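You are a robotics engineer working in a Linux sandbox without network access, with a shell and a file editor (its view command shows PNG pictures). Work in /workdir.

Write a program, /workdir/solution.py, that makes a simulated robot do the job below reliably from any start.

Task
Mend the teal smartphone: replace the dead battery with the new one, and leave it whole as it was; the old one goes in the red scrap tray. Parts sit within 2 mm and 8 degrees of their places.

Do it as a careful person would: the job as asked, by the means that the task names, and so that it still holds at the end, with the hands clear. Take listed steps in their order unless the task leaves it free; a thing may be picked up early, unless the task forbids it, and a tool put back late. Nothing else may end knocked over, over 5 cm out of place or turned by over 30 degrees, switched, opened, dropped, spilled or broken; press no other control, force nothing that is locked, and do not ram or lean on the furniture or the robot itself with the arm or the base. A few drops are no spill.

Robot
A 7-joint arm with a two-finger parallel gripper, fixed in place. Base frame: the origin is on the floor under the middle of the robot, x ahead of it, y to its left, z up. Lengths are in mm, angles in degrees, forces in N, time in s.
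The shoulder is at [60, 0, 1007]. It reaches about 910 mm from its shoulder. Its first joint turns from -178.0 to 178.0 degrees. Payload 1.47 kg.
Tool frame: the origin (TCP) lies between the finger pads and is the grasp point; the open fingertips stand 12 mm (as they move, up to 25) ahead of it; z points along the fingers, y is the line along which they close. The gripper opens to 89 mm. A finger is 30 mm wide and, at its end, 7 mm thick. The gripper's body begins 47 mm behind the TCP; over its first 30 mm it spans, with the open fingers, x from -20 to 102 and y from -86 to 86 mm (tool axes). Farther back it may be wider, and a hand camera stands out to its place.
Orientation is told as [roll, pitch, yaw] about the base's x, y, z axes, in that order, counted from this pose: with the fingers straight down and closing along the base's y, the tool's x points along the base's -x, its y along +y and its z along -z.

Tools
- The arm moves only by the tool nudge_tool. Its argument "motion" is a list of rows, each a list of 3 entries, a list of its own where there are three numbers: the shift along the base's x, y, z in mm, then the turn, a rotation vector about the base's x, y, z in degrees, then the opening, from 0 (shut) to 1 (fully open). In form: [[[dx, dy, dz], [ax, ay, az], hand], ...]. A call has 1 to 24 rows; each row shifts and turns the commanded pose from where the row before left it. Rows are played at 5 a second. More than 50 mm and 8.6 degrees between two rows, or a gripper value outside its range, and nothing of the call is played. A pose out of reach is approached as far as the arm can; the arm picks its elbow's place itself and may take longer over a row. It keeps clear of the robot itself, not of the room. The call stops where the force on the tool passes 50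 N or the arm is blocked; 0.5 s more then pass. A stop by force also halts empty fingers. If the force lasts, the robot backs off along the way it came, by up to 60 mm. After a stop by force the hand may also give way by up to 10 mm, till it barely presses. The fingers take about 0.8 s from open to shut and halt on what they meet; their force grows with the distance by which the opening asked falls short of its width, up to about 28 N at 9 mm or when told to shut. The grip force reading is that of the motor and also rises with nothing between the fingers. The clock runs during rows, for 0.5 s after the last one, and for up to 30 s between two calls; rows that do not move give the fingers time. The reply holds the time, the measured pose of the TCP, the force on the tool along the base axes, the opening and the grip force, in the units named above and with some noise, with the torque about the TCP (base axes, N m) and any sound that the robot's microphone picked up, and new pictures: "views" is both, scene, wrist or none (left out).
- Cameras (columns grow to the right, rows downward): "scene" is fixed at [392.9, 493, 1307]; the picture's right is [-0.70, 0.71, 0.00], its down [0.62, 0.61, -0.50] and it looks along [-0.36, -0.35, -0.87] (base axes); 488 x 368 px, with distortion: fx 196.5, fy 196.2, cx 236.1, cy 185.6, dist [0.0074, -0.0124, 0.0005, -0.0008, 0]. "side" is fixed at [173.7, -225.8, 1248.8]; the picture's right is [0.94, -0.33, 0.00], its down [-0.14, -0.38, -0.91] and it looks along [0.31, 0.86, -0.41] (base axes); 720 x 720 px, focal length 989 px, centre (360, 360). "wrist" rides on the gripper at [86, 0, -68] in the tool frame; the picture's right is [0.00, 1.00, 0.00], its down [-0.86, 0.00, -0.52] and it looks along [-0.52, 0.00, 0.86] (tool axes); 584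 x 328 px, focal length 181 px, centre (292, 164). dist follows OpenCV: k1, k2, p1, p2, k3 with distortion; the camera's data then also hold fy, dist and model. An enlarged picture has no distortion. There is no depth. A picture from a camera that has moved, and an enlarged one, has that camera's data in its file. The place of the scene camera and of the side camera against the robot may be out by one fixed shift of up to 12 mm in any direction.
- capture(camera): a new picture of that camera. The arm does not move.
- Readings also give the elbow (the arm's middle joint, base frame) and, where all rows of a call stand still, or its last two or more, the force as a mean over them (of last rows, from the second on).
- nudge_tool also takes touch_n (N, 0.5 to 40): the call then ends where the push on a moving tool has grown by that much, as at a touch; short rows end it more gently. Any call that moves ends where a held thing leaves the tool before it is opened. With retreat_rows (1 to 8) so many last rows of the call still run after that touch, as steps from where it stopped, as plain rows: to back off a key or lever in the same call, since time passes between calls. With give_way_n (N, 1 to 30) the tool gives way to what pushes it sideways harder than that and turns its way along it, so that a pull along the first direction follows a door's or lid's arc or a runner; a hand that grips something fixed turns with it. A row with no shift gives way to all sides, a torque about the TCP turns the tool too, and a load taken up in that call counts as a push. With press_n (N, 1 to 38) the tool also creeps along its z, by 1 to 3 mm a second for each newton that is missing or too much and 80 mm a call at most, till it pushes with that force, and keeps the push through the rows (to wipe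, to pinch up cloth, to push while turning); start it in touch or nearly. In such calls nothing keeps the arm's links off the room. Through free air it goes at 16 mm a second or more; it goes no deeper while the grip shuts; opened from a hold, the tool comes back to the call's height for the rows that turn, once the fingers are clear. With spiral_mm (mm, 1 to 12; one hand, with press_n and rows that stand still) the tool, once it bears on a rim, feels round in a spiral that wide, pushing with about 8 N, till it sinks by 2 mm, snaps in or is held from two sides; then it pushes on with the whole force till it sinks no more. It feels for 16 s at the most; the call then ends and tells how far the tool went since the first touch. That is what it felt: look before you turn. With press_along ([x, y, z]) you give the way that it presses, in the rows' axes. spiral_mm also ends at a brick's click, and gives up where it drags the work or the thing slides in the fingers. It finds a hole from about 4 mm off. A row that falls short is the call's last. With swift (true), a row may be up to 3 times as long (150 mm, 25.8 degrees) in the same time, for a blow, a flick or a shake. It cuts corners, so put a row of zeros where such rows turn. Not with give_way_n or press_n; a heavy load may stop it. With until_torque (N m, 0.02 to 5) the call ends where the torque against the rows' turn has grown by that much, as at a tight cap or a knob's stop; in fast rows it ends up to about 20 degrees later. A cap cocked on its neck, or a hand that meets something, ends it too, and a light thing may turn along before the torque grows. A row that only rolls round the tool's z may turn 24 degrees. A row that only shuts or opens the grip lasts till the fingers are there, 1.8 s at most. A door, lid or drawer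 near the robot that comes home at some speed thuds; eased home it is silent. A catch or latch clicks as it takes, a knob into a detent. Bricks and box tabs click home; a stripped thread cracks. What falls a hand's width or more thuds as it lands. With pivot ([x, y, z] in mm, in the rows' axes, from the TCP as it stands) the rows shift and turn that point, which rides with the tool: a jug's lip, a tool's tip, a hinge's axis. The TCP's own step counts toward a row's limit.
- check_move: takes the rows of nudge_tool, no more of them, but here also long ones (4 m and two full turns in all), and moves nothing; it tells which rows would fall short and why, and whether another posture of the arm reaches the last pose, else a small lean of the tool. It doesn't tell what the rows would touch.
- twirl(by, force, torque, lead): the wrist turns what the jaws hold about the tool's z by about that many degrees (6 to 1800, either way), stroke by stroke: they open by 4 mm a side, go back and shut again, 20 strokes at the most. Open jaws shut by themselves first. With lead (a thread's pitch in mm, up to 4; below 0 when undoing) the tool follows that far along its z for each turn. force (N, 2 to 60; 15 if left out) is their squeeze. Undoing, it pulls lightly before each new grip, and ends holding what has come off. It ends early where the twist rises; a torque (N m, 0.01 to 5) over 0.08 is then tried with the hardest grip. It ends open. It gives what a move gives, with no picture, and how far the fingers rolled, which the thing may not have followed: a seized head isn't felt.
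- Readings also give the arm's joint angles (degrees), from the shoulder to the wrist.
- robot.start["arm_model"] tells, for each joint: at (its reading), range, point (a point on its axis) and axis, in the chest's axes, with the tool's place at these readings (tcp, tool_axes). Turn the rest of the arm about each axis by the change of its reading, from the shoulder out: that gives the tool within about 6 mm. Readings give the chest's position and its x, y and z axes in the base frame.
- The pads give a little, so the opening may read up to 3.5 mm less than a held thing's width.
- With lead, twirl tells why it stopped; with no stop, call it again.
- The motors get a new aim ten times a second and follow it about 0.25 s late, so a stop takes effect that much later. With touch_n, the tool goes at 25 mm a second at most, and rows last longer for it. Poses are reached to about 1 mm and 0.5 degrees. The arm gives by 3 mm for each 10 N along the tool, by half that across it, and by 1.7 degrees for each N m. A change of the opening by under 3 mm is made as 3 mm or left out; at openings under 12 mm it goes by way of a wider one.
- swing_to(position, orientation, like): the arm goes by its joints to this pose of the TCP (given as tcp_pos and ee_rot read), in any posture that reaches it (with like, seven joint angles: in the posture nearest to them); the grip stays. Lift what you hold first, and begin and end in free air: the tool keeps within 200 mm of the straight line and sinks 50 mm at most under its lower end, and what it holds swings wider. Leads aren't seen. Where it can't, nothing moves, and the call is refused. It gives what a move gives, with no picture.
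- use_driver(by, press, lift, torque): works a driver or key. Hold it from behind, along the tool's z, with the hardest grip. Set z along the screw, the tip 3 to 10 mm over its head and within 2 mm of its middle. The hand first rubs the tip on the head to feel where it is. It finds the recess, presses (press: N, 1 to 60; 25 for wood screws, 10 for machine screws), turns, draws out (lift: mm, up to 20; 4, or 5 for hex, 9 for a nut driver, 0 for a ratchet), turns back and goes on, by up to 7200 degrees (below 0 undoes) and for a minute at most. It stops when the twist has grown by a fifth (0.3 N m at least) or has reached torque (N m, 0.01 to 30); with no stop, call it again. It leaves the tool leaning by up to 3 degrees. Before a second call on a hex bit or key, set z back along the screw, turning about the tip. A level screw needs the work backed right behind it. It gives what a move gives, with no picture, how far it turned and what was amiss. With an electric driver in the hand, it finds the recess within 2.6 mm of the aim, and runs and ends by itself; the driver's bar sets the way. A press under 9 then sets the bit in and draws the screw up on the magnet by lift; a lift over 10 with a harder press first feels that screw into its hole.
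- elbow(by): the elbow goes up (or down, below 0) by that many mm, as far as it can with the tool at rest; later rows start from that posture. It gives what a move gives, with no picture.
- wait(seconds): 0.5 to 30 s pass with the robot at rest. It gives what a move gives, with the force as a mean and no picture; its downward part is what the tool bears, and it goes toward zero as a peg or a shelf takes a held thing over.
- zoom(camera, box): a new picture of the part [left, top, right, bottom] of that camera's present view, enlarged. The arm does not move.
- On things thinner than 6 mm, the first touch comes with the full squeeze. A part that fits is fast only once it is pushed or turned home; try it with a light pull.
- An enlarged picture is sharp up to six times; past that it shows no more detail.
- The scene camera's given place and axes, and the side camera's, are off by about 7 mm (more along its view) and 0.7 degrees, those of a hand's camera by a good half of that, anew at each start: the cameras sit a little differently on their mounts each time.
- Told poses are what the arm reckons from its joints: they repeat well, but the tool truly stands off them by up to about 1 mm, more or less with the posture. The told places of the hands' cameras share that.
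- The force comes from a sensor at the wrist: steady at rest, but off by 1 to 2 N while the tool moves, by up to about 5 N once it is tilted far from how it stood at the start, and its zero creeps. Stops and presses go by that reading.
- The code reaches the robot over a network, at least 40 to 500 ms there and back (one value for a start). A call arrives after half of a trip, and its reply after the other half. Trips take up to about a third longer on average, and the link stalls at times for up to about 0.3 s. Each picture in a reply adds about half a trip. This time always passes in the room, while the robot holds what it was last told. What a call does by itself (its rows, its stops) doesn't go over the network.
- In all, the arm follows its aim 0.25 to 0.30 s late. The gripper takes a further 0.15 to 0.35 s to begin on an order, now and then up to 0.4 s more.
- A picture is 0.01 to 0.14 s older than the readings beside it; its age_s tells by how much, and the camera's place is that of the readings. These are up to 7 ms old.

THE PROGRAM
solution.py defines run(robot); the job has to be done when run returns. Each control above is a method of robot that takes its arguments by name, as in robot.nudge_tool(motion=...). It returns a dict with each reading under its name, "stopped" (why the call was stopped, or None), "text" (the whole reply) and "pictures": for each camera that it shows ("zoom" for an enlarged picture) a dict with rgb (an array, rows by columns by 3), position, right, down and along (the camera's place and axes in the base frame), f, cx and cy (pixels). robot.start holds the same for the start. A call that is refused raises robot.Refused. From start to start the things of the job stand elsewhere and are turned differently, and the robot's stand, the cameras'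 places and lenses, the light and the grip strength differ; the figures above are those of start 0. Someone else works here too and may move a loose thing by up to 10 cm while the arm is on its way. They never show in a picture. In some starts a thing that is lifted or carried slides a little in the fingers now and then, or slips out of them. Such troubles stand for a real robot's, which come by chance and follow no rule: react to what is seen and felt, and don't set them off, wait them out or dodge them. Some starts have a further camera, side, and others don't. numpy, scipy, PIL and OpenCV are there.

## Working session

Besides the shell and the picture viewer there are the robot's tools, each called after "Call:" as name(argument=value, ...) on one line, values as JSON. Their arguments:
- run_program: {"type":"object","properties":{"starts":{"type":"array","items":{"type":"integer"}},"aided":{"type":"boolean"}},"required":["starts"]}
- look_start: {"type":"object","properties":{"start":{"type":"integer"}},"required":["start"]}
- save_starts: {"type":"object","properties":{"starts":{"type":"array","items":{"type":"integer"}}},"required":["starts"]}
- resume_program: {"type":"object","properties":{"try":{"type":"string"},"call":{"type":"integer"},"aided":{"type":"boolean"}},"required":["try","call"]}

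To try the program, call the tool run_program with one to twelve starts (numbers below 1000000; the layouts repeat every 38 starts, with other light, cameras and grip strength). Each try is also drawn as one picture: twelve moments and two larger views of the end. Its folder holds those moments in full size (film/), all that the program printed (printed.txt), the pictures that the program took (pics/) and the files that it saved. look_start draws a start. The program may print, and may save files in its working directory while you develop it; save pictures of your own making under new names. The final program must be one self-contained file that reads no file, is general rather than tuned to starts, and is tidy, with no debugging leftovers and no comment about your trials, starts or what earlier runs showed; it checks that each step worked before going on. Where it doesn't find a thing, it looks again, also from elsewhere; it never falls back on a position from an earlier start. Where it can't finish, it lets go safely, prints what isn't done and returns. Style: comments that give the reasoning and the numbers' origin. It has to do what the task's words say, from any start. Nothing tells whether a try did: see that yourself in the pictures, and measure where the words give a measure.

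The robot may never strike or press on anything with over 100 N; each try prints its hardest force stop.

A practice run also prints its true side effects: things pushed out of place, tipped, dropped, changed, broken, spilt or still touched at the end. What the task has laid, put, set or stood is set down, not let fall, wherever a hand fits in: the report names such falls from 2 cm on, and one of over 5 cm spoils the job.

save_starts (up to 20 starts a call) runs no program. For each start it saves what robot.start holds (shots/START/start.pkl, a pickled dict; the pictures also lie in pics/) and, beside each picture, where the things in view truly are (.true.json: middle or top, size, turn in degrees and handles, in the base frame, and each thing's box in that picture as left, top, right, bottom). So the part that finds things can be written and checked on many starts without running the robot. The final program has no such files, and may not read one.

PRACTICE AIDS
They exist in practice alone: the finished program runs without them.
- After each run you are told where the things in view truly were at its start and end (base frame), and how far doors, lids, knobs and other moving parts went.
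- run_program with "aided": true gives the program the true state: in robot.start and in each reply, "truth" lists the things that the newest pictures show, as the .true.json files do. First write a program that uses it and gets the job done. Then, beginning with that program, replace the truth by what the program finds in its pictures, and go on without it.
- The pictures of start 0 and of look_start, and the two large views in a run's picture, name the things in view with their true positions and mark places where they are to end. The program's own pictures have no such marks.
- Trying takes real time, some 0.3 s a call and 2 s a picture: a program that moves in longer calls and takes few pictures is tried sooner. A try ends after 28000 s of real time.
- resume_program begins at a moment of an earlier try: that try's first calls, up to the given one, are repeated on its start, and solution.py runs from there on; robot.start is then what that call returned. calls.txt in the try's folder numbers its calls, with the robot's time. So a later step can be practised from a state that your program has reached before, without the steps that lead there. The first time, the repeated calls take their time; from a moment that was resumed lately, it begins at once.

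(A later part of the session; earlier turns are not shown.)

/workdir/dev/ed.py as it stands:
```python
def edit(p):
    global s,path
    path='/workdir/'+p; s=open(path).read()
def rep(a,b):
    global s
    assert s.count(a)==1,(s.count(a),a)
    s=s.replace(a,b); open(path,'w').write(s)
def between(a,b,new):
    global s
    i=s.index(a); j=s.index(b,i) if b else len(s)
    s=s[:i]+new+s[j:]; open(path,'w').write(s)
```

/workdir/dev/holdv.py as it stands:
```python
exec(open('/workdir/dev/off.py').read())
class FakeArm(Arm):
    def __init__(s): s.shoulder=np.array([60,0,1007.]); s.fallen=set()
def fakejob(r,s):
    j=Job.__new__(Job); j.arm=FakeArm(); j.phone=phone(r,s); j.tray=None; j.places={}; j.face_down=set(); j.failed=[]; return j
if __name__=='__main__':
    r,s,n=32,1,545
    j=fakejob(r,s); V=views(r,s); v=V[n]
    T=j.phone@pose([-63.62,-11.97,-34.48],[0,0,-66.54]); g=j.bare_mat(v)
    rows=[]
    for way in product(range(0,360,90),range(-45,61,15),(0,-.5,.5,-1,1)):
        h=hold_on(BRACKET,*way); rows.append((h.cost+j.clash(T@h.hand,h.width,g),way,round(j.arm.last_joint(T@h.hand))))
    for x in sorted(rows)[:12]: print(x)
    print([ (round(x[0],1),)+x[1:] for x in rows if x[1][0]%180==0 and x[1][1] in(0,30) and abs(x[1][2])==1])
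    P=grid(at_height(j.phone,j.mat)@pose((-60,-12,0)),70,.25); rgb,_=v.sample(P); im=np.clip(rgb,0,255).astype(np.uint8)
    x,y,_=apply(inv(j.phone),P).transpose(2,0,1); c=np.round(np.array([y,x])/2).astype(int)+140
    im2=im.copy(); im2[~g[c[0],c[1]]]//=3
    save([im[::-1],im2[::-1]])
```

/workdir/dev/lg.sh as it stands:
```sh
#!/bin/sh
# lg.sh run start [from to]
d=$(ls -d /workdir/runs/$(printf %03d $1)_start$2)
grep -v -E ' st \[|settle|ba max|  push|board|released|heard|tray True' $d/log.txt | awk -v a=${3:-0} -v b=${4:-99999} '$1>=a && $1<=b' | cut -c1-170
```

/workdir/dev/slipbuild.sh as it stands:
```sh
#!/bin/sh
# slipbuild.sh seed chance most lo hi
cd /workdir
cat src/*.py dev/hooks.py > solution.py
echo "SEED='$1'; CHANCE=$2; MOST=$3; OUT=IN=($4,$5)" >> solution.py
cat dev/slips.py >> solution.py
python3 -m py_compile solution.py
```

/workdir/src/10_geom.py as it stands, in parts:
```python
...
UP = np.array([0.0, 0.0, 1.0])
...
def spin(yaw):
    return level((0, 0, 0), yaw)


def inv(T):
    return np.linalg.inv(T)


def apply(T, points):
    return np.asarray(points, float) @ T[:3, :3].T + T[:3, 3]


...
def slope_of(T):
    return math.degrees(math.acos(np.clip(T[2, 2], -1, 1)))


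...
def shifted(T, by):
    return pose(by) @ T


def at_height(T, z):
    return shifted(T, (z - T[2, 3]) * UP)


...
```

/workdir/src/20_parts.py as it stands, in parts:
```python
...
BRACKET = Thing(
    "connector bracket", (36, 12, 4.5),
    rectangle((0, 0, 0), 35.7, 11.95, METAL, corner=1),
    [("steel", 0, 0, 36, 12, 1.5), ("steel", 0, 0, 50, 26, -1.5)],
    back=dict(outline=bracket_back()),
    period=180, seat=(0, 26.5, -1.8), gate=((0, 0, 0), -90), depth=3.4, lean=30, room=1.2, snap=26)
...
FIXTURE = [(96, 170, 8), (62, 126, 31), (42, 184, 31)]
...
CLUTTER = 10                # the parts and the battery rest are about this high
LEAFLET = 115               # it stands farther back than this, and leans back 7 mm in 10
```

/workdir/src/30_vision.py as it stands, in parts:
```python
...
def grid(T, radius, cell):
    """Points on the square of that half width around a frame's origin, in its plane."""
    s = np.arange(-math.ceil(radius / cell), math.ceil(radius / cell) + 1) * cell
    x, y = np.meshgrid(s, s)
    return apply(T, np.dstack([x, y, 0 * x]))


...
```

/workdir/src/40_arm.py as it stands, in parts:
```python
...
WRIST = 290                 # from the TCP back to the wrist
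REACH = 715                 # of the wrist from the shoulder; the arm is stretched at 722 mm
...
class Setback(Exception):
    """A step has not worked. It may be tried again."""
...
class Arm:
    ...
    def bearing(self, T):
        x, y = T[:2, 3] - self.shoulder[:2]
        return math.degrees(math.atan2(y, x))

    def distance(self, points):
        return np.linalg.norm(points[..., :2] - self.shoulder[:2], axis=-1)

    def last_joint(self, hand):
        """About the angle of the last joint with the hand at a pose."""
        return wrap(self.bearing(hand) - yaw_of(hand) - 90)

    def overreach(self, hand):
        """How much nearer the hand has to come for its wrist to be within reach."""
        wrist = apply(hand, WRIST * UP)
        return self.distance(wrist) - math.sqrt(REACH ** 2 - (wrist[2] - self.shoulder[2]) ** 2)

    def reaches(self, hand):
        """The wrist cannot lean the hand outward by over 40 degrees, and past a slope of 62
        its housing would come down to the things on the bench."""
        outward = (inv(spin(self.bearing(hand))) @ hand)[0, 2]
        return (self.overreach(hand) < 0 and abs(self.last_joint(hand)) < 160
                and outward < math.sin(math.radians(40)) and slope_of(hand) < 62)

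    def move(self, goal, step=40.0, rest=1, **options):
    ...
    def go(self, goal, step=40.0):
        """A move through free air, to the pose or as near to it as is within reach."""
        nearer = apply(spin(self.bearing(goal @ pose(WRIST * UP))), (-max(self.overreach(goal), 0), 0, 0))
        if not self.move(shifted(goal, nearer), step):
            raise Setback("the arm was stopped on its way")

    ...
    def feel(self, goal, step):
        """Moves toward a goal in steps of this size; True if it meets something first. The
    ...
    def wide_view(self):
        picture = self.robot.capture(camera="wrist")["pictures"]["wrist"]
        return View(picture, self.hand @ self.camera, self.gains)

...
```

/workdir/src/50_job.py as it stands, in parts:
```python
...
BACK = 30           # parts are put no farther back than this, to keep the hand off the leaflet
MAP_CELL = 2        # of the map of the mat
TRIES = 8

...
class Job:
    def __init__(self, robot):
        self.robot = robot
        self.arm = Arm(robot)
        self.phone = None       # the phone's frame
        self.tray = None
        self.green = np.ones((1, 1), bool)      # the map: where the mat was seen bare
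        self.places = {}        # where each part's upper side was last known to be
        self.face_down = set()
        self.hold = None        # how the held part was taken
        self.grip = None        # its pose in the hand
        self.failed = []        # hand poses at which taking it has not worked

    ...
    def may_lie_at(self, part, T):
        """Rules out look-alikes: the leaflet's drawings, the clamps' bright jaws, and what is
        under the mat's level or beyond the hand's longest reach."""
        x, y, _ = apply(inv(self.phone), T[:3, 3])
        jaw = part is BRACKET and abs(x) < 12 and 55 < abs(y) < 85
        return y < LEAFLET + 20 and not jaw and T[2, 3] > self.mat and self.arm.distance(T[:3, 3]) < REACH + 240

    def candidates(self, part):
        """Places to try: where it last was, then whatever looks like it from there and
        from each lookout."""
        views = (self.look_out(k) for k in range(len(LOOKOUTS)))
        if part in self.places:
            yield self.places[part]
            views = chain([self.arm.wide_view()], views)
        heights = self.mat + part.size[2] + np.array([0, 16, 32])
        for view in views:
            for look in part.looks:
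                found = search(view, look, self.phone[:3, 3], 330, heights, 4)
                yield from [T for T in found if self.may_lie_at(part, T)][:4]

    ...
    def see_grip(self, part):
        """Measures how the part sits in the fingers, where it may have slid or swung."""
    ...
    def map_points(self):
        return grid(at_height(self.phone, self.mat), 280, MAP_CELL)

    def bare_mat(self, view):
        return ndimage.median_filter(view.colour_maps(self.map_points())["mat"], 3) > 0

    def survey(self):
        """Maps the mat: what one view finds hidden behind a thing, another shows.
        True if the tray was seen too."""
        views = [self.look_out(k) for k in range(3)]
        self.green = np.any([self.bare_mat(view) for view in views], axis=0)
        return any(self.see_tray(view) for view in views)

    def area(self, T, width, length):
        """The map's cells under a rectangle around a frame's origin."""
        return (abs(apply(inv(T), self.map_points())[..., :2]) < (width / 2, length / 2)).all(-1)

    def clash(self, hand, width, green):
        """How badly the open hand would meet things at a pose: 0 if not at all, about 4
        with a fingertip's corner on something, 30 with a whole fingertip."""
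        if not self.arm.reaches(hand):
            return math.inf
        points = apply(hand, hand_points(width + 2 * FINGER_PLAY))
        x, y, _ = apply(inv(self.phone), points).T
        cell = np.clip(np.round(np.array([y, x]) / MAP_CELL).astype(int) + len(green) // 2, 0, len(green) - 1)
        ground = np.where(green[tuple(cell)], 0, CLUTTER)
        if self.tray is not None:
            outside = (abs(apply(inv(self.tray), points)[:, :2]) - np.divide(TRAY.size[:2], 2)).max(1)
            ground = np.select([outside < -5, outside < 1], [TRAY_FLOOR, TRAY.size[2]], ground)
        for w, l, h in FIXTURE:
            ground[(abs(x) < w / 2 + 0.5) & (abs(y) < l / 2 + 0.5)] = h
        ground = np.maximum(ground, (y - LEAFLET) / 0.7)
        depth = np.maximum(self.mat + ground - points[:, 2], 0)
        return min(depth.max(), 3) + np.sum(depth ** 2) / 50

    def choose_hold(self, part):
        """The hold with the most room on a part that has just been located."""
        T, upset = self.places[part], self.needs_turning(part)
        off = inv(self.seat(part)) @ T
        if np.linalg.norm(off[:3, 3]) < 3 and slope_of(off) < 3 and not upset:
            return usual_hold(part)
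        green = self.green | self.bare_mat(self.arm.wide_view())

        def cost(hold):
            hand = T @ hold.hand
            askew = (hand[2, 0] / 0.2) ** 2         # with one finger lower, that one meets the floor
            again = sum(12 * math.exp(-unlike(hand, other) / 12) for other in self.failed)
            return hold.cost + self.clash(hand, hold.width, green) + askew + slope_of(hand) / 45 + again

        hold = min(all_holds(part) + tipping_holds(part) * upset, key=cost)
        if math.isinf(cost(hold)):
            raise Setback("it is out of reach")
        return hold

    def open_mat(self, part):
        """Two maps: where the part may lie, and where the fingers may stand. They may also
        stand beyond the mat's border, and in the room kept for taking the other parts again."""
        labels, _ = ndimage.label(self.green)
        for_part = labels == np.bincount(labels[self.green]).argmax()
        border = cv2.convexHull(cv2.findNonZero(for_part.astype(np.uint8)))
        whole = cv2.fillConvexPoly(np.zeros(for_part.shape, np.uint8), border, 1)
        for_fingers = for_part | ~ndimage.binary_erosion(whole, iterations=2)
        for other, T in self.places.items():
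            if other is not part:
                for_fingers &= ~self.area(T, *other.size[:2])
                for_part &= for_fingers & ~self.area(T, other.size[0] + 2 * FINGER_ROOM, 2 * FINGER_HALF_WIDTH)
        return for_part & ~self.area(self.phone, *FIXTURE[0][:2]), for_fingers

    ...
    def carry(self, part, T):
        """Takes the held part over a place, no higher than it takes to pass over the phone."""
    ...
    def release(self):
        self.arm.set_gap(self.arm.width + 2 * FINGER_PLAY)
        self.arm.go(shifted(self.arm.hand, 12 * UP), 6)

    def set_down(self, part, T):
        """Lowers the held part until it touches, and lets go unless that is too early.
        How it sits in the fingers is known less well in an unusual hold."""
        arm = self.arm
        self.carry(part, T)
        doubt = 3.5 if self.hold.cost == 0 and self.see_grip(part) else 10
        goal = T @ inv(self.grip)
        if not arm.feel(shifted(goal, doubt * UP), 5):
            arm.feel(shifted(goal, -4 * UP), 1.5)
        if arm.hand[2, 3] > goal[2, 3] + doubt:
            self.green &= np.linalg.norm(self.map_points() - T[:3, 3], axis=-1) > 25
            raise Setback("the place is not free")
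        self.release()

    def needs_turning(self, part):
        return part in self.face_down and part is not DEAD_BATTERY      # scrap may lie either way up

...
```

View /workdir/pics/a.png

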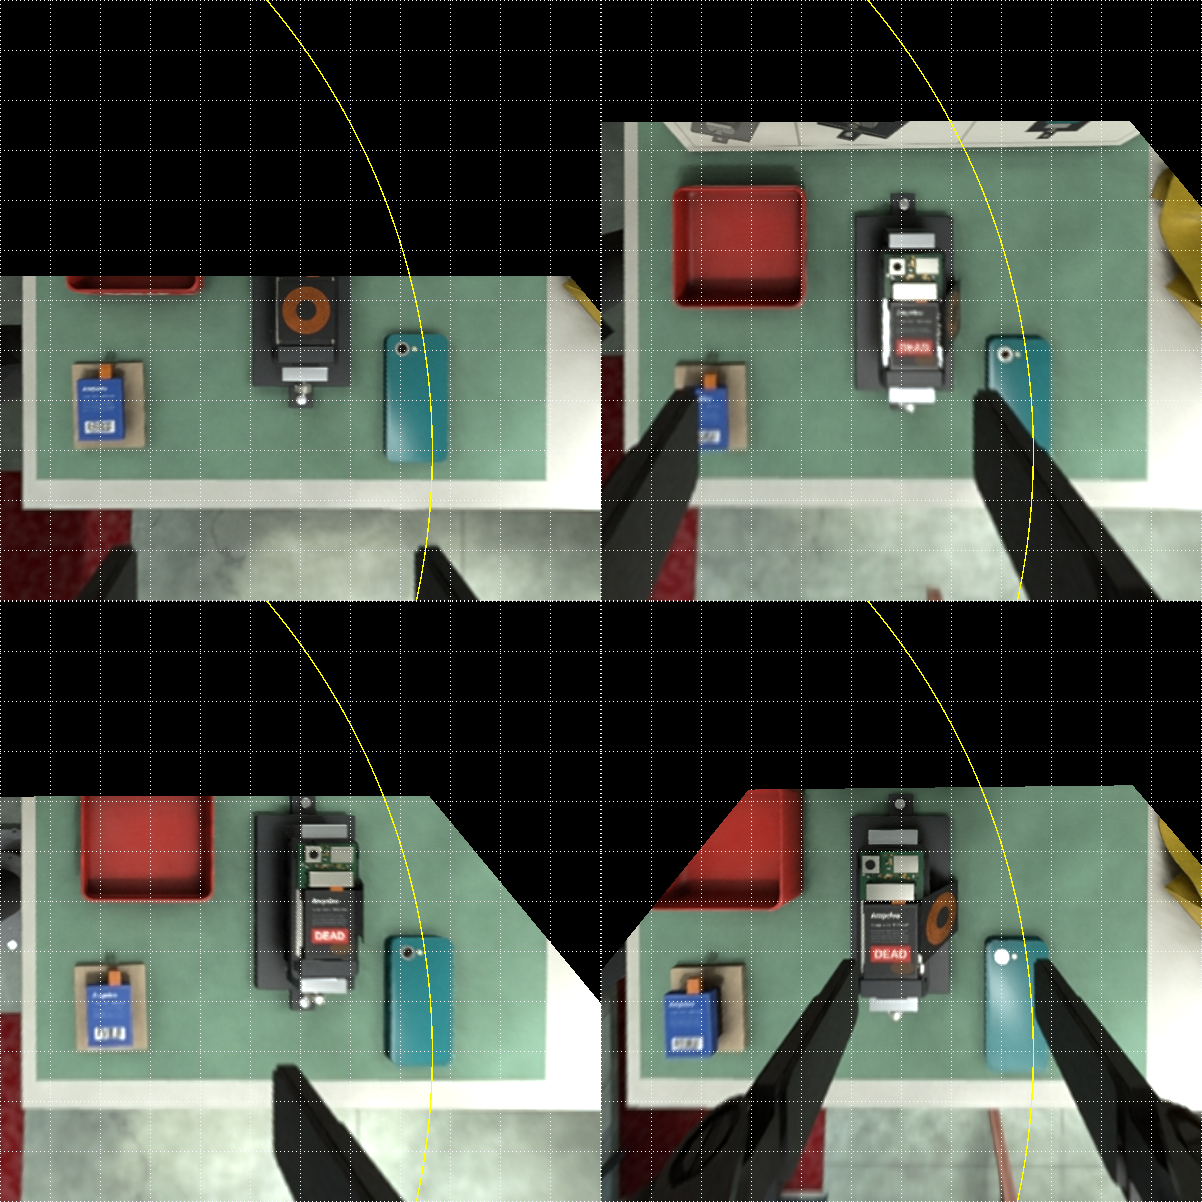

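```bash
cd /workdir && cat > /tmp/e.py <<'E'
exec(open('/workdir/dev/ed.py').read())
edit('src/50_job.py')
rep('''        self.green = np.ones((1, 1), bool)      # the map: where the mat was seen bare
''','''        self.green = None       # a map of where the mat was seen bare
        self.off_mat = None     # and of what lies beyond its border
''')
between('''        """Rules out look-alikes: the leaflet's''','''    def candidates''','''        """Rules out the leaflet's drawings, and what is under the mat's level or beyond the
        hand's longest reach. The clamps' jaws and the bench's white edge look like the bracket."""
        x, y, _ = apply(inv(self.phone), T[:3, 3])
        if part is BRACKET and (abs(x) < 12 and 55 < abs(y) < 85 or self.off_mat[self.cell(x, y)]):
            return False
        return y < LEAFLET + 20 and T[2, 3] > self.mat and self.arm.distance(T[:3, 3]) < REACH + 240

''')
rep('''        return grid(at_height(self.phone, self.mat), 280, MAP_CELL)
''','''        return grid(at_height(self.phone, self.mat), MAP_RADIUS, MAP_CELL)

    @staticmethod
    def cell(x, y):
        """The map's index for a point in the phone's frame."""
        inside = np.clip([y, x], -MAP_RADIUS, MAP_RADIUS)
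        return tuple(np.round((inside + MAP_RADIUS) / MAP_CELL).astype(int))
''')
rep('''MAP_CELL = 2        # of the map of the mat
''','''MAP_RADIUS = 280    # of the map around the phone; the mat is 510 mm wide
MAP_CELL = 2
''')
rep('''        self.green = np.any([self.bare_mat(view) for view in views], axis=0)
''','''        green = np.any([self.bare_mat(view) for view in views], axis=0)
        if green.mean() < 0.1:
            raise Setback("the mat is not to be seen")
        labels, _ = ndimage.label(green)
        largest = np.uint8(labels == np.bincount(labels[green]).argmax())
        whole = cv2.fillConvexPoly(0 * largest, cv2.convexHull(cv2.findNonZero(largest)), 1)
        self.off_mat = ~ndimage.binary_erosion(whole, iterations=2)
        self.green = largest > 0
''')
rep('''        cell = np.clip(np.round(np.array([y, x]) / MAP_CELL).astype(int) + len(green) // 2, 0, len(green) - 1)
        ground = np.where(green[tuple(cell)], 0, CLUTTER)
''','''        ground = np.where(bare[self.cell(x, y)], 0, CLUTTER)
''')
rep('def clash(self, hand, width, green):','def clash(self, hand, width, bare):')
rep('''        green = self.green | self.bare_mat(self.arm.wide_view())
''','''        bare = self.green | self.off_mat | self.bare_mat(self.arm.wide_view())
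''')
rep('self.clash(hand, hold.width, green)','self.clash(hand, hold.width, bare)')
between('''        labels, _ = ndimage.label(self.green)
        for_part''','''        for other, T in self.places''','''        for_part, for_fingers = self.green & ~self.off_mat, self.green | self.off_mat
''')
between('''        """Lowers the held part until it touches''','''    def needs_turning''','''        """Lowers the held part until it touches, and lets go. If that is early, the place is
        taken, unless the part has swung in the fingers and hangs lower than it is thought to."""
        arm = self.arm
        self.carry(part, T)
        sure = self.hold.cost == 0 and self.see_grip(part)
        goal = T @ inv(self.grip)
        slow = shifted(goal, (3.5 if sure else 10) * UP)
        if not arm.feel(slow, 5):
            arm.feel(shifted(goal, -4 * UP), 1.5)
        if sure and arm.hand[2, 3] > slow[2, 3]:
            self.green &= np.linalg.norm(self.map_points() - T[:3, 3], axis=-1) > 25
            raise Setback("the place is not free")
        self.release()

''')
edit('src/40_arm.py')
rep('''        its housing would come down to the things on the bench."""
        outward = (inv(spin(self.bearing(hand))) @ hand)[0, 2]
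        return (self.overreach(hand) < 0 and abs(self.last_joint(hand)) < 160
                and outward < math.sin(math.radians(40)) and slope_of(hand) < 62)
''','''        its housing would come down to the things on the bench. Near its own column the arm
        has to fold up and may change its posture."""
        outward = (inv(spin(self.bearing(hand))) @ hand)[0, 2]
        return (self.overreach(hand) < 0 and self.distance(apply(hand, WRIST * UP)) > 230
                and abs(self.last_joint(hand)) < 160
                and outward < math.sin(math.radians(40)) and slope_of(hand) < 62)
''')
E
python3 /tmp/e.py && cat dev/room.py
```

```text
exec(open('/workdir/dev/holdv.py').read().split("if __name__")[0])
def layout(s):
    th={}
    for f in glob.glob(f'/workdir/shots/{s}/pics/*.true.json'):
        for t in json.load(open(f))['things']: th[t['name']]=t
    j=Job.__new__(Job); j.arm=FakeArm(); j.places={}; j.face_down=set(); j.failed=[]
    c=th['smartphone cover']; j.phone=level((*c['centre'][:2],779),c['yaw'])
    t=th.get('scrap tray'); j.tray=level((*t['centre'][:2],765),t['yaw']) if t else j.phone@pose((-154.5,59.5,-14))
    b=th['new battery']; j.rest=level((*b['centre'][:2],756.6),b['yaw'])@pose((0,-6.6,0))
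    j.green=j.area(j.phone@pose((-10,-20,0)),510,320)
    for T,w,l in((j.phone,98,172),(j.phone,22,222),(j.tray,126,116),(j.rest,74,88)): j.green&=~j.area(T,w,l)
    return j
def rel(j,T): return numbers(inv(j.phone)@T)[[0,1,5]].round().astype(int).tolist()
if __name__=='__main__':
  for s in range(20):
    j=layout(s); out=[]; t0=time.time()
    for p in (COVER,COIL,BRACKET):
        T=j.free_spot(p,j.gate(p),[usual_hold(p)]*2); j.places[p]=T; j.green&=~j.area(T,p.size[0]+3,p.size[1]+3); out.append(rel(j,T))
    p=NEW_BATTERY; res=[]
    for h in (hold_on(p,90,0,0),hold_on(p,270,15,.5),hold_on(p,0,30,0),Hold(tipped(p,tipping_holds(p)[0])@tipping_holds(p)[0].hand,42)):
        try:
            hs=[h,usual_hold(p)]; T=j.free_spot(p,j.phone@pose((-60,-40,0)),hs); res.append((rel(j,T),[round(float(j.clash(T@x.hand,x.width,j.open_mat(p)[1])),1) for x in hs]))
        except Setback: res.append('NONE')
    print(s,round(float(j.arm.distance(j.phone[:3,3]))),*out,'|',*[r if r=='NONE' or any(r[1]) else r[0] for r in res],'%.0fs'%(time.time()-t0))
```

```bash
cd /workdir && cat > /tmp/e.py <<'E'
exec(open('/workdir/dev/ed.py').read())
edit('src/50_job.py')
between('''        green = np.any([self.bare_mat''','''        return any(self.see_tray''','''        self.green = np.any([self.bare_mat(view) for view in views], axis=0)
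        # The floor may look green too; the mat is the green that adjoins the fixture.
        labels, _ = ndimage.label(self.green | self.area(self.phone, *np.add(FIXTURE[0][:2], 30)))
        mat = np.uint8(labels == labels[self.cell(0, 0)])
        whole = cv2.fillConvexPoly(0 * mat, cv2.convexHull(cv2.findNonZero(mat)), 1)
        self.off_mat = ~ndimage.binary_erosion(whole, iterations=2)
''')
edit('dev/room.py')
rep('''    for T,w,l in((j.phone,98''','''    j.off_mat=~ndimage.binary_erosion(j.green,iterations=2)
    for T,w,l in((j.phone,98''')
E
python3 /tmp/e.py && python3 dev/room.py
```

```text
0 685 [-84, -108, 0] [0, -144, 0] [76, 28, -90] | [-220, -148, -90] [-220, -148, -90] [-232, -136, 0] [-232, -136, 0] 5s
1 650 [-208, -100, 0] [80, -128, 0] [76, 28, -90] | [-220, 24, 0] [-220, 24, 0] [-220, 12, 0] [-220, 28, 180] 3s
2 603 [112, -92, 0] [96, 28, -90] [152, 28, -90] | [-220, -120, 180] [-228, -40, 180] [-228, -112, 0] [-216, -128, 15] 4s
3 685 [-96, -104, 0] [0, -144, 0] [76, 28, -90] | [-188, -148, -90] [-188, -148, -90] [-176, -148, -90] [-204, -140, 60] 5s
4 626 [84, -124, -75] [-96, -48, -60] [76, 28, -90] | [-56, -132, -105] [-64, -132, -75] [-64, -132, -75] [-60, -136, 0] 4s
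5 587 [112, -92, 0] [108, 16, 0] [-84, -48, -90] | [-56, -132, -105] [-60, -136, -75] [-64, -132, -75] [-68, -128, 15] 4s
6 621 [112, -92, 0] [-148, -44, 0] [76, 28, -90] | [-220, -64, 0] [-224, -64, 0] [-220, -52, 0] [-220, -52, 0] 3s
7 620 [-96, -104, 0] [80, -128, 0] [76, 28, -90] | [-20, -148, -90] [-24, -144, -75] [-28, -148, -90] [-32, -128, 180] 6s
8 540 [112, -92, 0] [108, 16, 0] [-84, -48, -90] | [-84, -128, -90] [-84, -128, -90] [-104, -124, 60] [-104, -124, 60] 3s
9 587 [112, -92, 0] [108, 16, 0] [-84, -48, -90] | [-84, -128, -90] [-84, -128, -90] [-84, -128, -90] [-92, -120, 60] 3s
10 697 [-228, -76, 0] [-60, -124, 0] [76, 28, -90] | [-232, 60, 0] [-232, 60, 180] [32, -144, -90] [-232, 60, 180] 5s
11 527 [112, -92, 0] [108, 16, 0] [172, 28, -90] | [-204, -76, -15] [-200, -76, 0] [-200, -64, 0] [-204, -64, 0] 3s
12 626 [84, -124, -75] [-216, -56, -90] [76, 28, -90] | [-44, -136, 45] [-60, -136, -75] [-60, -136, -75] [-60, -136, 0] 4s
13 650 [80, -136, -90] [-60, -124, 0] [76, 28, -90] | [-228, -68, 180] [-224, -56, 180] [-228, -68, 0] [-228, -68, 0] 4s
14 626 [-204, -92, 0] [80, -128, 0] [76, 28, -90] | [-128, -36, -90] [-136, -40, -60] [-136, -36, -90] [-136, -28, 180] 6s
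15 588 [-112, -92, 0] [108, -12, 0] [76, -92, -90] | [128, -124, -30] [128, -104, 0] [128, -96, 0] [132, -96, 165] 4s
16 650 [-96, -104, 0] [80, -128, 0] [76, 28, -90] | [-20, -148, -90] [-24, -144, -75] [-28, -148, -90] [-232, 80, 180] 7s
17 621 [112, -92, 0] [-164, -44, 0] [76, 28, -90] | [-212, -120, -90] [-208, -120, -105] [-188, -128, 75] [-188, -128, 75] 3s
18 685 [-208, -92, 0] [-92, -28, 0] [76, 28, -90] | [-32, -144, -90] [-36, -140, -90] [-36, -140, -90] [-28, -136, 15] 6s
19 556 [112, -92, 0] [108, 16, 0] [-84, -48, -90] | [-76, -128, 60] [-80, -132, -90] [-84, -128, -90] [-84, -116, 75] 4s
```

```bash
cd /workdir && sh dev/slipbuild.sh e 0.5 4 15 80 && echo ok
```

```text
ok
```

Call:
run_program(starts=[48,49,51,52,53,54,46,39], aided=true)

```text
start 48: the program ran to its end; ended at 160 s after 113 calls; force stops 0; side effects: none; picture: runs/036_start48/film.png
truly, at the start (base frame, mm): new battery middle [349.0, 447.0, 754.0], turned 34.0 degrees; smartphone cover middle [389.0, 615.0, 775.0], turned 45.0 degrees; red scrap tray top [261.0, 566.0, 744.0], turned -150.0 degrees; door lever middle [-236.0, 573.0, 1021.0], turned to -0.0 degrees (shut 0.0, open 40.0); scrap tray middle [261.0, 566.0, 752.0], turned -150.0 degrees; smartphone leaflet middle [170.0, 776.0, 873.0], turned 45.0 degrees; battery rest middle [353.0, 441.0, 746.0], turned 34.0 degrees
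truly, at the end (base frame, mm): new battery middle [349.0, 447.0, 754.0], turned 34.0 degrees; coil plate middle [396.0, 606.0, 774.0], turned 45.0 degrees; connector bracket middle [370.0, 634.0, 775.0], turned 45.0 degrees; smartphone cover middle [470.0, 587.0, 762.0], turned 35.0 degrees; dead battery middle [392.0, 611.0, 773.0], turned 45.0 degrees; red scrap tray top [261.0, 566.0, 744.0], turned -150.0 degrees; battery rest middle [353.0, 441.0, 746.0], turned 34.0 degrees; scrap tray middle [261.0, 566.0, 752.0], turned -150.0 degrees; smartphone leaflet middle [170.0, 776.0, 873.0], turned 45.0 degrees; polishing cloth middle [617.0, 866.0, 758.0], its own corners [[673.0, 854.0, 741.0], [660.0, 933.0, 751.0], [490.0, 861.0, 741.0], [632.0, 805.0, 741.0]], 24% lying open
truly, parts that move: door lever turns from 0 (shut) to 40 (open) degrees: -0 at the start, -0 to -0 on the way, -0 at the end
[drop cover out 54] | the arm was stopped on its way | it is out of reach | Not done: take off the cover; take out the coil plate; take out the connector bracket; put the dead battery in the scrap tray; fit the new battery; refit the connector bracket; refit the coil plate; refit the cover cpu 26

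start 49: the program ran to its end; ended at 879 s after 580 calls; force stops 0; side effects: none; picture: runs/036_start49/film.png
truly, at the start (base frame, mm): new battery middle [335.0, 300.0, 754.0], turned 45.0 degrees; smartphone cover middle [353.0, 438.0, 775.0], turned 45.0 degrees; red scrap tray top [201.0, 371.0, 744.0], turned 45.0 degrees; smartphone leaflet middle [152.0, 578.0, 873.0], turned 49.0 degrees; scrap tray middle [201.0, 371.0, 752.0], turned 45.0 degrees; door lever middle [-271.0, 396.0, 1021.0], turned to -0.0 degrees (shut 0.0, open 40.0); battery rest middle [339.0, 295.0, 746.0], turned 45.0 degrees
truly, at the end (base frame, mm): new battery middle [357.0, 435.0, 773.0], turned 45.0 degrees; smartphone cover middle [353.0, 438.0, 775.0], turned 45.0 degrees; dead battery middle [202.0, 371.0, 746.0], turned -45.0 degrees; red scrap tray top [201.0, 371.0, 744.0], turned 45.0 degrees; battery rest middle [339.0, 294.0, 746.0], turned 46.0 degrees; scrap tray middle [201.0, 371.0, 752.0], turned 45.0 degrees; smartphone leaflet middle [152.0, 578.0, 873.0], turned 49.0 degrees; polishing cloth middle [582.0, 689.0, 758.0], its own corners [[637.0, 677.0, 741.0], [625.0, 756.0, 751.0], [454.0, 685.0, 741.0], [596.0, 628.0, 741.0]], 24% lying open
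truly, parts that move: door lever turns from 0 (shut) to 40 (open) degrees: -0 at the start, -0 to -0 on the way, -0 at the end
[drop cover out 89] | [drop new bat in 50] | [drop coil pl in 16] cpu 83

start 51: the program ran to its end; ended at 944 s after 581 calls; force stops 0; side effects: none; picture: runs/036_start51/film.png
truly, at the start (base frame, mm): new battery middle [319.0, 409.0, 754.0], turned 18.0 degrees; smartphone cover middle [353.0, 580.0, 775.0], turned 45.0 degrees; red scrap tray top [229.0, 506.0, 744.0], turned 122.0 degrees; battery rest middle [321.0, 402.0, 746.0], turned 18.0 degrees
truly, at the end (base frame, mm): new battery middle [357.0, 576.0, 773.0], turned 45.0 degrees; smartphone cover middle [353.0, 580.0, 775.0], turned 45.0 degrees; dead battery middle [237.0, 511.0, 746.0], turned -58.0 degrees; red scrap tray top [229.0, 506.0, 744.0], turned 122.0 degrees; scrap tray middle [229.0, 506.0, 752.0], turned 122.0 degrees; battery rest middle [321.0, 402.0, 746.0], turned 18.0 degrees; smartphone leaflet middle [157.0, 757.0, 873.0], turned 46.0 degrees; polishing cloth middle [582.0, 831.0, 758.0], its own corners [[637.0, 819.0, 741.0], [625.0, 898.0, 751.0], [454.0, 826.0, 741.0], [596.0, 770.0, 741.0]], 24% lying open
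[drop connect out 64] | it slipped out of the fingers | [drop new bat in 69] cpu 171

start 52: the program ran to its end; ended at 945 s after 609 calls; force stops 0; side effects: none; picture: runs/036_start52/film.png
truly, at the start (base frame, mm): new battery middle [431.0, 366.0, 754.0], turned 66.0 degrees; smartphone cover middle [424.0, 509.0, 775.0], turned 45.0 degrees; red scrap tray top [272.0, 442.0, 744.0], turned 45.0 degrees; battery rest middle [437.0, 363.0, 746.0], turned 66.0 degrees
truly, at the end (base frame, mm): new battery middle [428.0, 505.0, 773.0], turned 45.0 degrees; smartphone cover middle [424.0, 509.0, 775.0], turned 45.0 degrees; dead battery middle [270.0, 440.0, 746.0], turned -45.0 degrees; red scrap tray top [272.0, 442.0, 744.0], turned 45.0 degrees; battery rest middle [437.0, 363.0, 746.0], turned 66.0 degrees; scrap tray middle [272.0, 442.0, 752.0], turned 45.0 degrees; smartphone leaflet middle [229.0, 671.0, 873.0], turned 49.0 degrees; polishing cloth middle [652.0, 760.0, 758.0], its own corners [[708.0, 748.0, 741.0], [695.0, 827.0, 751.0], [525.0, 755.0, 741.0], [667.0, 699.0, 741.0]], 24% lying open
[drop cover out 75] | it slipped out of the fingers | [drop connect out 75] | it slipped out of the fingers | [drop coil pl in 41] cpu 154

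start 53: the program ran to its end; ended at 680 s after 424 calls; force stops 0; side effects: none; picture: runs/036_start53/film.png
truly, at the start (base frame, mm): new battery middle [251.0, 314.0, 754.0], turned 28.0 degrees; smartphone cover middle [354.0, 509.0, 775.0], turned 45.0 degrees; red scrap tray top [202.0, 442.0, 744.0], turned 45.0 degrees; battery rest middle [254.0, 309.0, 746.0], turned 28.0 degrees; scrap tray middle [202.0, 442.0, 752.0], turned 45.0 degrees
truly, at the end (base frame, mm): new battery middle [357.0, 505.0, 773.0], turned 45.0 degrees; coil plate middle [313.0, 408.0, 743.0], turned 45.0 degrees; connector bracket middle [340.0, 443.0, 748.0], turned 30.0 degrees; smartphone cover middle [458.0, 563.0, 744.0], turned 45.0 degrees; dead battery middle [202.0, 443.0, 746.0], turned -45.0 degrees; red scrap tray top [202.0, 442.0, 744.0], turned 45.0 degrees; scrap tray middle [202.0, 442.0, 752.0], turned 45.0 degrees; battery rest middle [254.0, 309.0, 746.0], turned 28.0 degrees; smartphone leaflet middle [170.0, 700.0, 873.0], turned 41.0 degrees; polishing cloth middle [582.0, 760.0, 758.0], its own corners [[637.0, 748.0, 741.0], [625.0, 827.0, 751.0], [455.0, 755.0, 741.0], [597.0, 699.0, 741.0]], 24% lying open
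[drop cover out 33] | [drop connect in 66] | the arm does not reach that far | the fingers did not close on it | the fingers do not get down beside it | the fingers did not close on it | the arm does not reach that far | the fingers did not close on it | Not done: refit the connector bracket; refit the coil plate; refit the cover cpu 60

start 54: the program ran to its end; ended at 1301 s after 652 calls; force stops 0; side effects: none; picture: runs/036_start54/film.png
truly, at the start (base frame, mm): new battery middle [294.0, 369.0, 754.0], turned 46.0 degrees; smartphone cover middle [354.0, 580.0, 775.0], turned 45.0 degrees; red scrap tray top [227.0, 517.0, 744.0], turned 31.0 degrees; scrap tray middle [227.0, 517.0, 752.0], turned 31.0 degrees; battery rest middle [299.0, 365.0, 746.0], turned 46.0 degrees
truly, at the end (base frame, mm): new battery middle [357.0, 576.0, 773.0], turned 45.0 degrees; smartphone cover middle [354.0, 580.0, 775.0], turned 45.0 degrees; dead battery middle [224.0, 516.0, 746.0], turned -59.0 degrees; red scrap tray top [227.0, 517.0, 744.0], turned 31.0 degrees; scrap tray middle [227.0, 517.0, 752.0], turned 31.0 degrees; smartphone leaflet middle [150.0, 744.0, 873.0], turned 45.0 degrees; battery rest middle [299.0, 365.0, 746.0], turned 46.0 degrees; polishing cloth middle [582.0, 830.0, 758.0], its own corners [[637.0, 819.0, 741.0], [625.0, 898.0, 751.0], [455.0, 826.0, 741.0], [597.0, 770.0, 741.0]], 24% lying open
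[drop cover out 44] | it slipped out of the fingers | [drop coil pl in 15] | [drop cover in 96] cpu 301

start 46: the program ran to its end; ended at 1658 s after 836 calls; force stops 0; side effects: none; picture: runs/036_start46/film.png
truly, at the start (base frame, mm): new battery middle [233.0, 279.0, 754.0], turned 26.0 degrees; smartphone cover middle [318.0, 474.0, 775.0], turned 45.0 degrees; red scrap tray top [166.0, 407.0, 744.0], turned 45.0 degrees; battery rest middle [236.0, 274.0, 746.0], turned 26.0 degrees
truly, at the end (base frame, mm): new battery middle [322.0, 470.0, 773.0], turned 45.0 degrees; smartphone cover middle [318.0, 474.0, 775.0], turned 45.0 degrees; dead battery middle [166.0, 407.0, 746.0], turned -45.0 degrees; red scrap tray top [166.0, 407.0, 744.0], turned 45.0 degrees; scrap tray middle [166.0, 407.0, 752.0], turned 45.0 degrees; smartphone leaflet middle [160.0, 653.0, 873.0], turned 44.0 degrees; battery rest middle [236.0, 274.0, 746.0], turned 26.0 degrees; polishing cloth middle [546.0, 725.0, 758.0], its own corners [[602.0, 713.0, 741.0], [589.0, 792.0, 751.0], [419.0, 720.0, 741.0], [561.0, 664.0, 741.0]], 24% lying open
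truly, parts that move: door lever turns from 0 (shut) to 40 (open) degrees: -0 at the start, -0 to -0 on the way, -0 at the end
[drop cover out 40] | [drop coil pl out 75] | it is not to be seen | it sits askew in the fingers | it slipped out of the fingers | [drop connect in 66] cpu 439

start 39: the program ran to its end; ended at 956 s after 558 calls; force stops 0; side effects: none; picture: runs/036_start39/film.png
truly, at the start (base frame, mm): new battery middle [348.0, 428.0, 754.0], turned 60.0 degrees; smartphone cover middle [353.0, 580.0, 775.0], turned 45.0 degrees; red scrap tray top [228.0, 550.0, 744.0], turned -42.0 degrees; door lever middle [-271.0, 538.0, 1021.0], turned to -0.0 degrees (shut 0.0, open 40.0); scrap tray middle [228.0, 550.0, 752.0], turned -42.0 degrees
truly, at the end (base frame, mm): new battery middle [358.0, 576.0, 773.0], turned 45.0 degrees; smartphone cover middle [353.0, 580.0, 775.0], turned 45.0 degrees; dead battery middle [229.0, 553.0, 746.0], turned -42.0 degrees; red scrap tray top [228.0, 550.0, 744.0], turned -42.0 degrees; scrap tray middle [228.0, 550.0, 752.0], turned -42.0 degrees; battery rest middle [354.0, 425.0, 746.0], turned 60.0 degrees; smartphone leaflet middle [228.0, 833.0, 873.0], turned 49.0 degrees; polishing cloth middle [582.0, 831.0, 758.0], its own corners [[637.0, 819.0, 741.0], [625.0, 898.0, 751.0], [454.0, 826.0, 741.0], [596.0, 770.0, 741.0]], 24% lying open
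truly, parts that move: door lever turns from 0 (shut) to 40 (open) degrees: -0 at the start, -0 to -0 on the way, -0 at the end
[drop cover out 72] | [drop coil pl out 52] | [drop coil pl in 53] | [drop cover in 111] cpu 83
```

```bash
cd /workdir && sh dev/lg.sh 36 48 | cut -c1-230 | sed -n 7,26p; echo; sh dev/lg.sh 36 53 | awk '/DROP connector/{f=1} f' | cut -c1-250 | head -50
```

```text
    48 #32  measure cover [ 0.  -0.1  0.1 -0.1  0.   0.1] q0.92 n 2 T[0, -1, -3] y0 t0
    64 #44  picked cover [ 0.38 -0.05 -0.52 -0.06  0.01  0.  ] 59.1
    64 #44  spot for cover [ -28. -144.  -31.    0.    0.  -90.]
    67 #46  DROP cover out [ -0. -54.  14.  -0.   0.   0.]
    72 #48  >> Setback (take off the cover): it slipped out of the fingers
    73 #49  STOP stopped in row 2: the held thing left the tool; the commanded pose is now the measured one
    73 #49  >> Setback (take off the cover): the arm was stopped on its way
    83 #58  sight cover none at [ -0. -53. -31.] n 108 T[38, -78, -16] y-10 t40
   103 #63  sight cover [ 39.8 -78.4 -14.2   2.9  40.8  -9.8] q0.91 m0.85  n 246 T[38, -78, -16] y-10 t40
   109 #65  measure cover [ 40.6 -78.6 -14.9   3.1  40.7  -9.5] q0.83 n 2 T[38, -78, -16] y-10 t40
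   109 #66  >> Setback (take off the cover): it is out of reach
   120 #74  measure cover [ 40.2 -78.5 -14.6   3.1  40.6  -9.6] q0.83 n 2 T[38, -78, -16] y-10 t40
   120 #75  >> Setback (take off the cover): it is out of reach
   129 #83  measure cover [ 40.4 -78.3 -14.6   3.1  40.5  -9.6] q0.83 n 2 T[38, -78, -16] y-10 t40
   129 #84  >> Setback (take off the cover): it is out of reach
   138 #92  measure cover [ 40.2 -78.3 -14.4   3.2  40.4  -9.7] q0.83 n 2 T[38, -78, -16] y-10 t40
   138 #93  >> Setback (take off the cover): it is out of reach
   147 #101 measure cover [ 40.2 -78.3 -14.4   3.2  40.4  -9.7] q0.90 n 2 T[38, -78, -16] y-10 t40
   147 #102 >> Setback (take off the cover): it is out of reach
   158 #111 measure cover [ 40.6 -78.5 -14.6   3.1  40.3  -9.7] q0.82 n 2 T[38, -78, -16] y-10 t40

   389 #267 DROP connector bracket in [-30. -31.  10.   0.  -0. -90.]
   392 #269 >> Setback (refit the connector bracket): it slipped out of the fingers
   421 #284 sight connector bracket [-53.4 -33.7 -28.8   1.6 -22.1 -14.5] q0.90 m0.82 DOWN n 216 T[-54, -34, -31] y-16 t160
   429 #287 measure connector bracket [-53.2 -33.6 -28.7   1.5 -22.1 -14.2] q0.74 n 2 T[-54, -34, -31] y-16 t160
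   429 #288 HOLD connector bracket turn 90 [0. 0.] cost 4.0 slope 22
   441 #291 REACH out of reach, approached as far as the arm can: row 14 (row 14: the arm would meet the robot's body; short by 0.0 mm and 4.0 degrees) [115.9, 41.8, -66.
   441 #291 >> Setback (refit the connector bracket): the arm does not reach that far
   460 #302 measure connector bracket [-53.6 -33.6 -28.9   1.5 -22.1 -14.2] q0.71 n 2 T[-54, -34, -31] y-16 t160
   460 #303 HOLD connector bracket turn 90 [-14.  60.] cost 5.0 slope 38
   483 #313 >> Setback (refit the connector bracket): the fingers did not close on it
   510 #329 measure connector bracket [-55.1 -39.6 -29.3   2.  -22.1 -16.8] q0.74 n 2 T[-55, -39, -31] y-19 t162
   510 #330 HOLD connector bracket turn 90 [-28.  60.] cost -4.0 slope 39
   530 #339 >> Setback (refit the connector bracket): the fingers do not get down beside it
   552 #352 measure connector bracket [-55.1 -39.5 -29.3   2.  -22.1 -16.9] q0.66 n 2 T[-55, -39, -31] y-19 t162
   552 #353 HOLD connector bracket turn 270 [-6. 30.] cost 4.8 slope 52
   567 #359 STOP stopped in row 2: the held thing left the tool; the commanded pose is now the measured one
   569 #360 >> Setback (refit the connector bracket): the fingers did not close on it
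   587 #372 measure connector bracket [-52.9 -33.8 -28.6   2.5 -22.  -19.5] q0.71 n 2 T[-53, -34, -30] y-21 t160
   587 #373 HOLD connector bracket turn 90 [-6. 30.] cost 4.8 slope 11
   598 #376 REACH out of reach, approached as far as the arm can: row 14 (row 14: the arm would meet the robot's body; short by 0.0 mm and 5.0 degrees) [115.5, 43.5, -67.
   598 #376 >> Setback (refit the connector bracket): the arm does not reach that far
   618 #387 measure connector bracket [-53.  -34.  -28.6   2.5 -22.  -19.4] q0.74 n 2 T[-53, -34, -30] y-21 t160
   618 #388 HOLD connector bracket turn 270 [ 0. 30.] cost 4.5 slope 52
   636 #397 >> Setback (refit the connector bracket): the fingers did not close on it
   655 #410 measure connector bracket [-52.9 -28.7 -28.7   1.5 -22.1 -14.3] q0.71 n 2 T[-53, -29, -30] y-16 t160
   655 #411 HOLD connector bracket turn 90 [-1. 60.] cost 5.5 slope 38
   676 #420 STOP stopped in row 2: the held thing left the tool; the commanded pose is now the measured one
   678 #421 >> Setback (refit the connector bracket): the fingers did not close on it
   678 #421 >> Not done: refit the connector bracket; refit the coil plate; refit the cover
   680 #422 >> Done: stand clear
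```

```bash
cd /workdir && sh dev/lg.sh 36 46 | cut -c1-150 | sed -n 8,90p
```

```text
    65 #41  measure cover [ 0.2 -0.1  0.1 -0.  -0.   0.1] q0.97 n 2 T[0, 0, -4] y0 t0
    77 #49  picked cover [-0.02 -0.54 -0.15 -0.03  0.09 -0.12] 58.8
    77 #49  spot for cover [112. -92. -31.   0.   0.   0.]
    80 #51  DROP cover out [ -0. -40.  13.  -0.  -0.   0.]
    83 #53  >> Setback (take off the cover): it slipped out of the fingers
   103 #65  sight cover [  0.4 -44.7   1.    3.6  -0.5   0.7] q0.95 m0.90  n 273 T[0, -45, -3] y0 t4
   112 #67  measure cover [  0.2 -45.4   0.9   3.9  -0.4   0.4] q1.00 n 2 T[0, -45, -3] y0 t4
   124 #76  picked cover [-0.37  0.57 -0.38 -0.03 -0.22 -0.09] 58.8
   124 #76  spot for cover [112. -44. -31.   0.   0.   0.]
   128 #79  grip cover [-0.18  0.64 -0.54 -0.12  0.01 -0.07] [0.97] 58.8
   141 #88  measure cover [112.9 -43.4 -31.1   0.   -0.    0. ] q0.92 n 2 T[113, -45, -35] y0 t0
   141 #88  >> Done: take off the cover
   150 #96  measure coil plate [  0.3 -11.9  -1.9   0.1   0.   -0.1] q0.47 n 2 T[0, -13, -5] y0 t0
   172 #104 sight coil plate [-19.4 -18.  -23.1  34.8 -95.7 142.5] q0.51 m0.45 DOWN n 346 T[0, -13, -5] y0 t0
   197 #111 sight coil plate [  0.1 -12.5  -2.3  -0.    0.    0. ] q0.74 m0.74  n 281 T[0, -13, -5] y0 t0
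   206 #113 measure coil plate [  0.2 -12.3  -2.3   0.    0.   -0. ] q0.44 n 2 T[0, -13, -5] y0 t0
   222 #126 picked coil plate [-0.12  0.83  0.   -0.03  0.1  -0.26] 47.9
   222 #126 spot for coil plate [-100.  -52.  -33.    0.    0.   60.]
   227 #129 DROP coil plate out [-71. -41.  11.  -0.   0.  42.]
   231 #131 >> Setback (take out the coil plate): it slipped out of the fingers
   266 #148 sight coil plate [-68.7 -45.2 -29.5   3.8 -10.1  39.8] q0.46 m0.41  n 264 T[-68, -45, -32] y40 t10
   277 #151 sight coil plate none at [-261.   70.  -17.] n 36 T[-68, -45, -32] y40 t10
   285 #153 sight coil plate none at [-233.   54.   -1.] n 36 T[-68, -45, -32] y40 t10
   301 #157 sight coil plate [ 25.3 -60.1 -29.9  -0.    0.   91. ] q0.27 m0.38 DOWN n 114 T[-68, -45, -32] y40 t10
   328 #165 sight coil plate [ 96.9 132.7  14.7  42.7 -46.7  80.4] q0.26 m0.32 DOWN n 75 T[-68, -45, -32] y40 t10
   346 #171 sight coil plate [-68.5 -44.6 -28.7  12.3  -7.3 -49.1] q0.50 m0.42  n 195 T[-68, -45, -32] y40 t10
   353 #173 sight coil plate none at [ 93. 105.  -1.] n 36 T[-68, -45, -32] y40 t10
   363 #178 sight coil plate none at [  37. -262.  -17.] n 36 T[-68, -45, -32] y40 t10
   371 #180 sight coil plate none at [-237. -175.   -1.] n 36 T[-68, -45, -32] y40 t10
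   385 #184 sight coil plate [  23.3   46.5  -26.     0.    -0.  -179.9] q0.34 m0.42 DOWN n 124 T[-68, -45, -32] y40 t10
   399 #189 sight coil plate none at [ -48. -294.   -1.] n 36 T[-68, -45, -32] y40 t10
   404 #191 sight coil plate none at [ -40. -321.  -17.] n 36 T[-68, -45, -32] y40 t10
   420 #195 sight coil plate [ 16.2  -2.  -13.5   0.   -0.   90.1] q0.40 m0.44 DOWN n 119 T[-68, -45, -32] y40 t10
   435 #200 sight coil plate none at [-282.   -6.  -33.] n 36 T[-68, -45, -32] y40 t10
   447 #205 sight coil plate none at [-300.  132.  -17.] n 72 T[-68, -45, -32] y40 t10
   447 #205 >> Setback (take out the coil plate): it is not to be seen
   487 #220 sight coil plate [-68.5 -44.8 -28.7  -9.3 -14.8 130. ] q0.49 m0.41  n 241 T[-68, -45, -32] y40 t10
   497 #223 sight coil plate none at [-253.  128.  -17.] n 36 T[-68, -45, -32] y40 t10
   504 #225 sight coil plate none at [-66. 132.  -1.] n 36 T[-68, -45, -32] y40 t10
   513 #227 sight coil plate none at [-243. -177.  -33.] n 36 T[-68, -45, -32] y40 t10
   518 #229 sight coil plate none at [  35. -156.   -1.] n 36 T[-68, -45, -32] y40 t10
   538 #234 sight coil plate none at [-276.   85.  -33.] n 108 T[-68, -45, -32] y40 t10
   553 #239 sight coil plate none at [  45. -294.  -33.] n 36 T[-68, -45, -32] y40 t10
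   566 #243 sight coil plate [ 22.8 -58.5 -31.1   0.   -0.  179.5] q0.37 m0.43 DOWN n 122 T[-68, -45, -32] y40 t10
   584 #249 sight coil plate [  12.5   13.9    1.2    0.    -0.  -179.9] q0.43 m0.45 DOWN n 158 T[-68, -45, -32] y40 t10
   599 #254 sight coil plate none at [ -40. -321.  -17.] n 36 T[-68, -45, -32] y40 t10
   603 #256 sight coil plate none at [ -48. -294.   -1.] n 36 T[-68, -45, -32] y40 t10
   632 #265 sight coil plate [ 20.5 -70.3 -18.4  -0.1   0.   89.8] q0.44 m0.45 DOWN n 162 T[-68, -45, -32] y40 t10
   646 #269 sight coil plate [  12.3   13.     0.7    0.    -0.1 -180. ] q0.47 m0.47 DOWN n 117 T[-68, -45, -32] y40 t10
   659 #274 sight coil plate none at [-280.   -4.  -33.] n 36 T[-68, -45, -32] y40 t10
   671 #279 sight coil plate none at [-278.  130.  -17.] n 72 T[-68, -45, -32] y40 t10
   701 #285 sight coil plate [ -69.4  -44.9  -30.    12.9    4.8 -139.6] q0.59 m0.53  n 218 T[-68, -45, -32] y40 t10
   706 #287 measure coil plate [-69.3 -45.4 -30.1   3.7 -10.1  40.1] q0.28 n 2 T[-68, -45, -32] y40 t10
   706 #288 HOLD coil plate turn 90 [18. 15.] cost 4.5 slope 4
   728 #298 picked coil plate [-0.38 -0.09  0.22  0.07 -0.25  0.04] 50.0
   728 #298 spot for coil plate [-104. -120.  -33.    0.    0.   60.]
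   754 #312 measure coil plate [-103.3 -119.5  -33.1    0.1    0.1   59.5] q0.89 n 2 T[-103, -119, -36] y59 t0
   754 #312 >> Done: take out the coil plate
   764 #320 measure connector bracket [-0.2 26.6 -1.8 -0.  -0.  -0. ] q0.92 n 2 T[0, 27, -4] y0 t0
   781 #334 picked connector bracket [-0.12  0.17 -0.17 -0.   -0.   -0.21] 36.0
   781 #334 spot for connector bracket [-80.  -36.  -34.5  -0.   -0.  -90. ]
   787 #338 grip connector bracket [-0.09  0.16 -0.04 -0.22  0.   -0.22] (0.79, 0.84, 31, 0.11) 36.0
   803 #348 measure connector bracket [-79.3 -36.6 -34.5   0.   -0.  -89.9] q1.00 n 2 T[-80, -36, -37] y-90 t0
   803 #348 >> Done: take out the connector bracket
   818 #359 measure dead battery [  0.1 -12.3  -3.6  -0.    0.   -0. ] q0.77 n 2 T[0, -6, -6] y0 t0
   832 #369 picked dead battery [ 0.27  0.51 -0.29 -0.22 -0.1   0.08] 42.2
   838 #374 grip dead battery [-0.09  0.04 -0.31 -0.25 -0.05  0.09] [0.95] 42.2
   851 #383 measure dead battery [-160.4   59.3  -30.4    0.     0.   -90. ] q0.82 n 2 T[-155, 60, -33] y-90 t0
   851 #383 >> Done: put the dead battery in the scrap tray
   880 #396 sight new battery [-199.1  -84.7  -22.9    0.    -0.   -19.4] q0.95 m0.95  n 378 T[-198, -78, -25] y-19 t0
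   892 #398 measure new battery [-199.4  -84.7  -22.8   -0.    -0.   -19.1] q0.97 n 2 T[-198, -78, -25] y-19 t0
   905 #407 picked new battery [ 0.22  0.78  0.82  0.08 -0.12 -0.01] 42.2
   910 #412 grip new battery [-0.1   0.65  1.06  0.38 -0.02 -0.04] [0.81] 42.2
   910 #412 >> Setback (fit the new battery): it sits askew in the fingers
   910 #412 spot for new battery [104.   68.  -34.4   0.    0.    0. ]
   915 #415 grip new battery [-0.09  0.44  0.89  0.42  0.07 -0.05] (0.77, 0.77, 31, 0.27) 42.2
   928 #424 measure new battery [104.7  69.  -34.4   0.1  -0.    0.1] q0.97 n 2 T[105, 75, -37] y0 t0
   938 #432 measure new battery [104.9  69.4 -34.5   0.1  -0.    0. ] q0.96 n 2 T[105, 75, -37] y0 t0
   956 #446 picked new battery [-0.49  0.39 -0.59  0.13 -0.03 -0.07] 42.2
   959 #448 STOP stopped in row 6: the held thing left the tool; the commanded pose is now the measured one
   959 #448 >> Setback (fit the new battery): it slipped out of the fingers
   970 #458 sight new battery none at [  9.  -6. -34.] n 44 T[75, 27, -37] y7 t0
   995 #463 sight new battery [ 75.1  20.5 -34.7  -0.1  -0.    7.1] q0.94 m0.94  n 370 T[75, 27, -37] y7 t0
```

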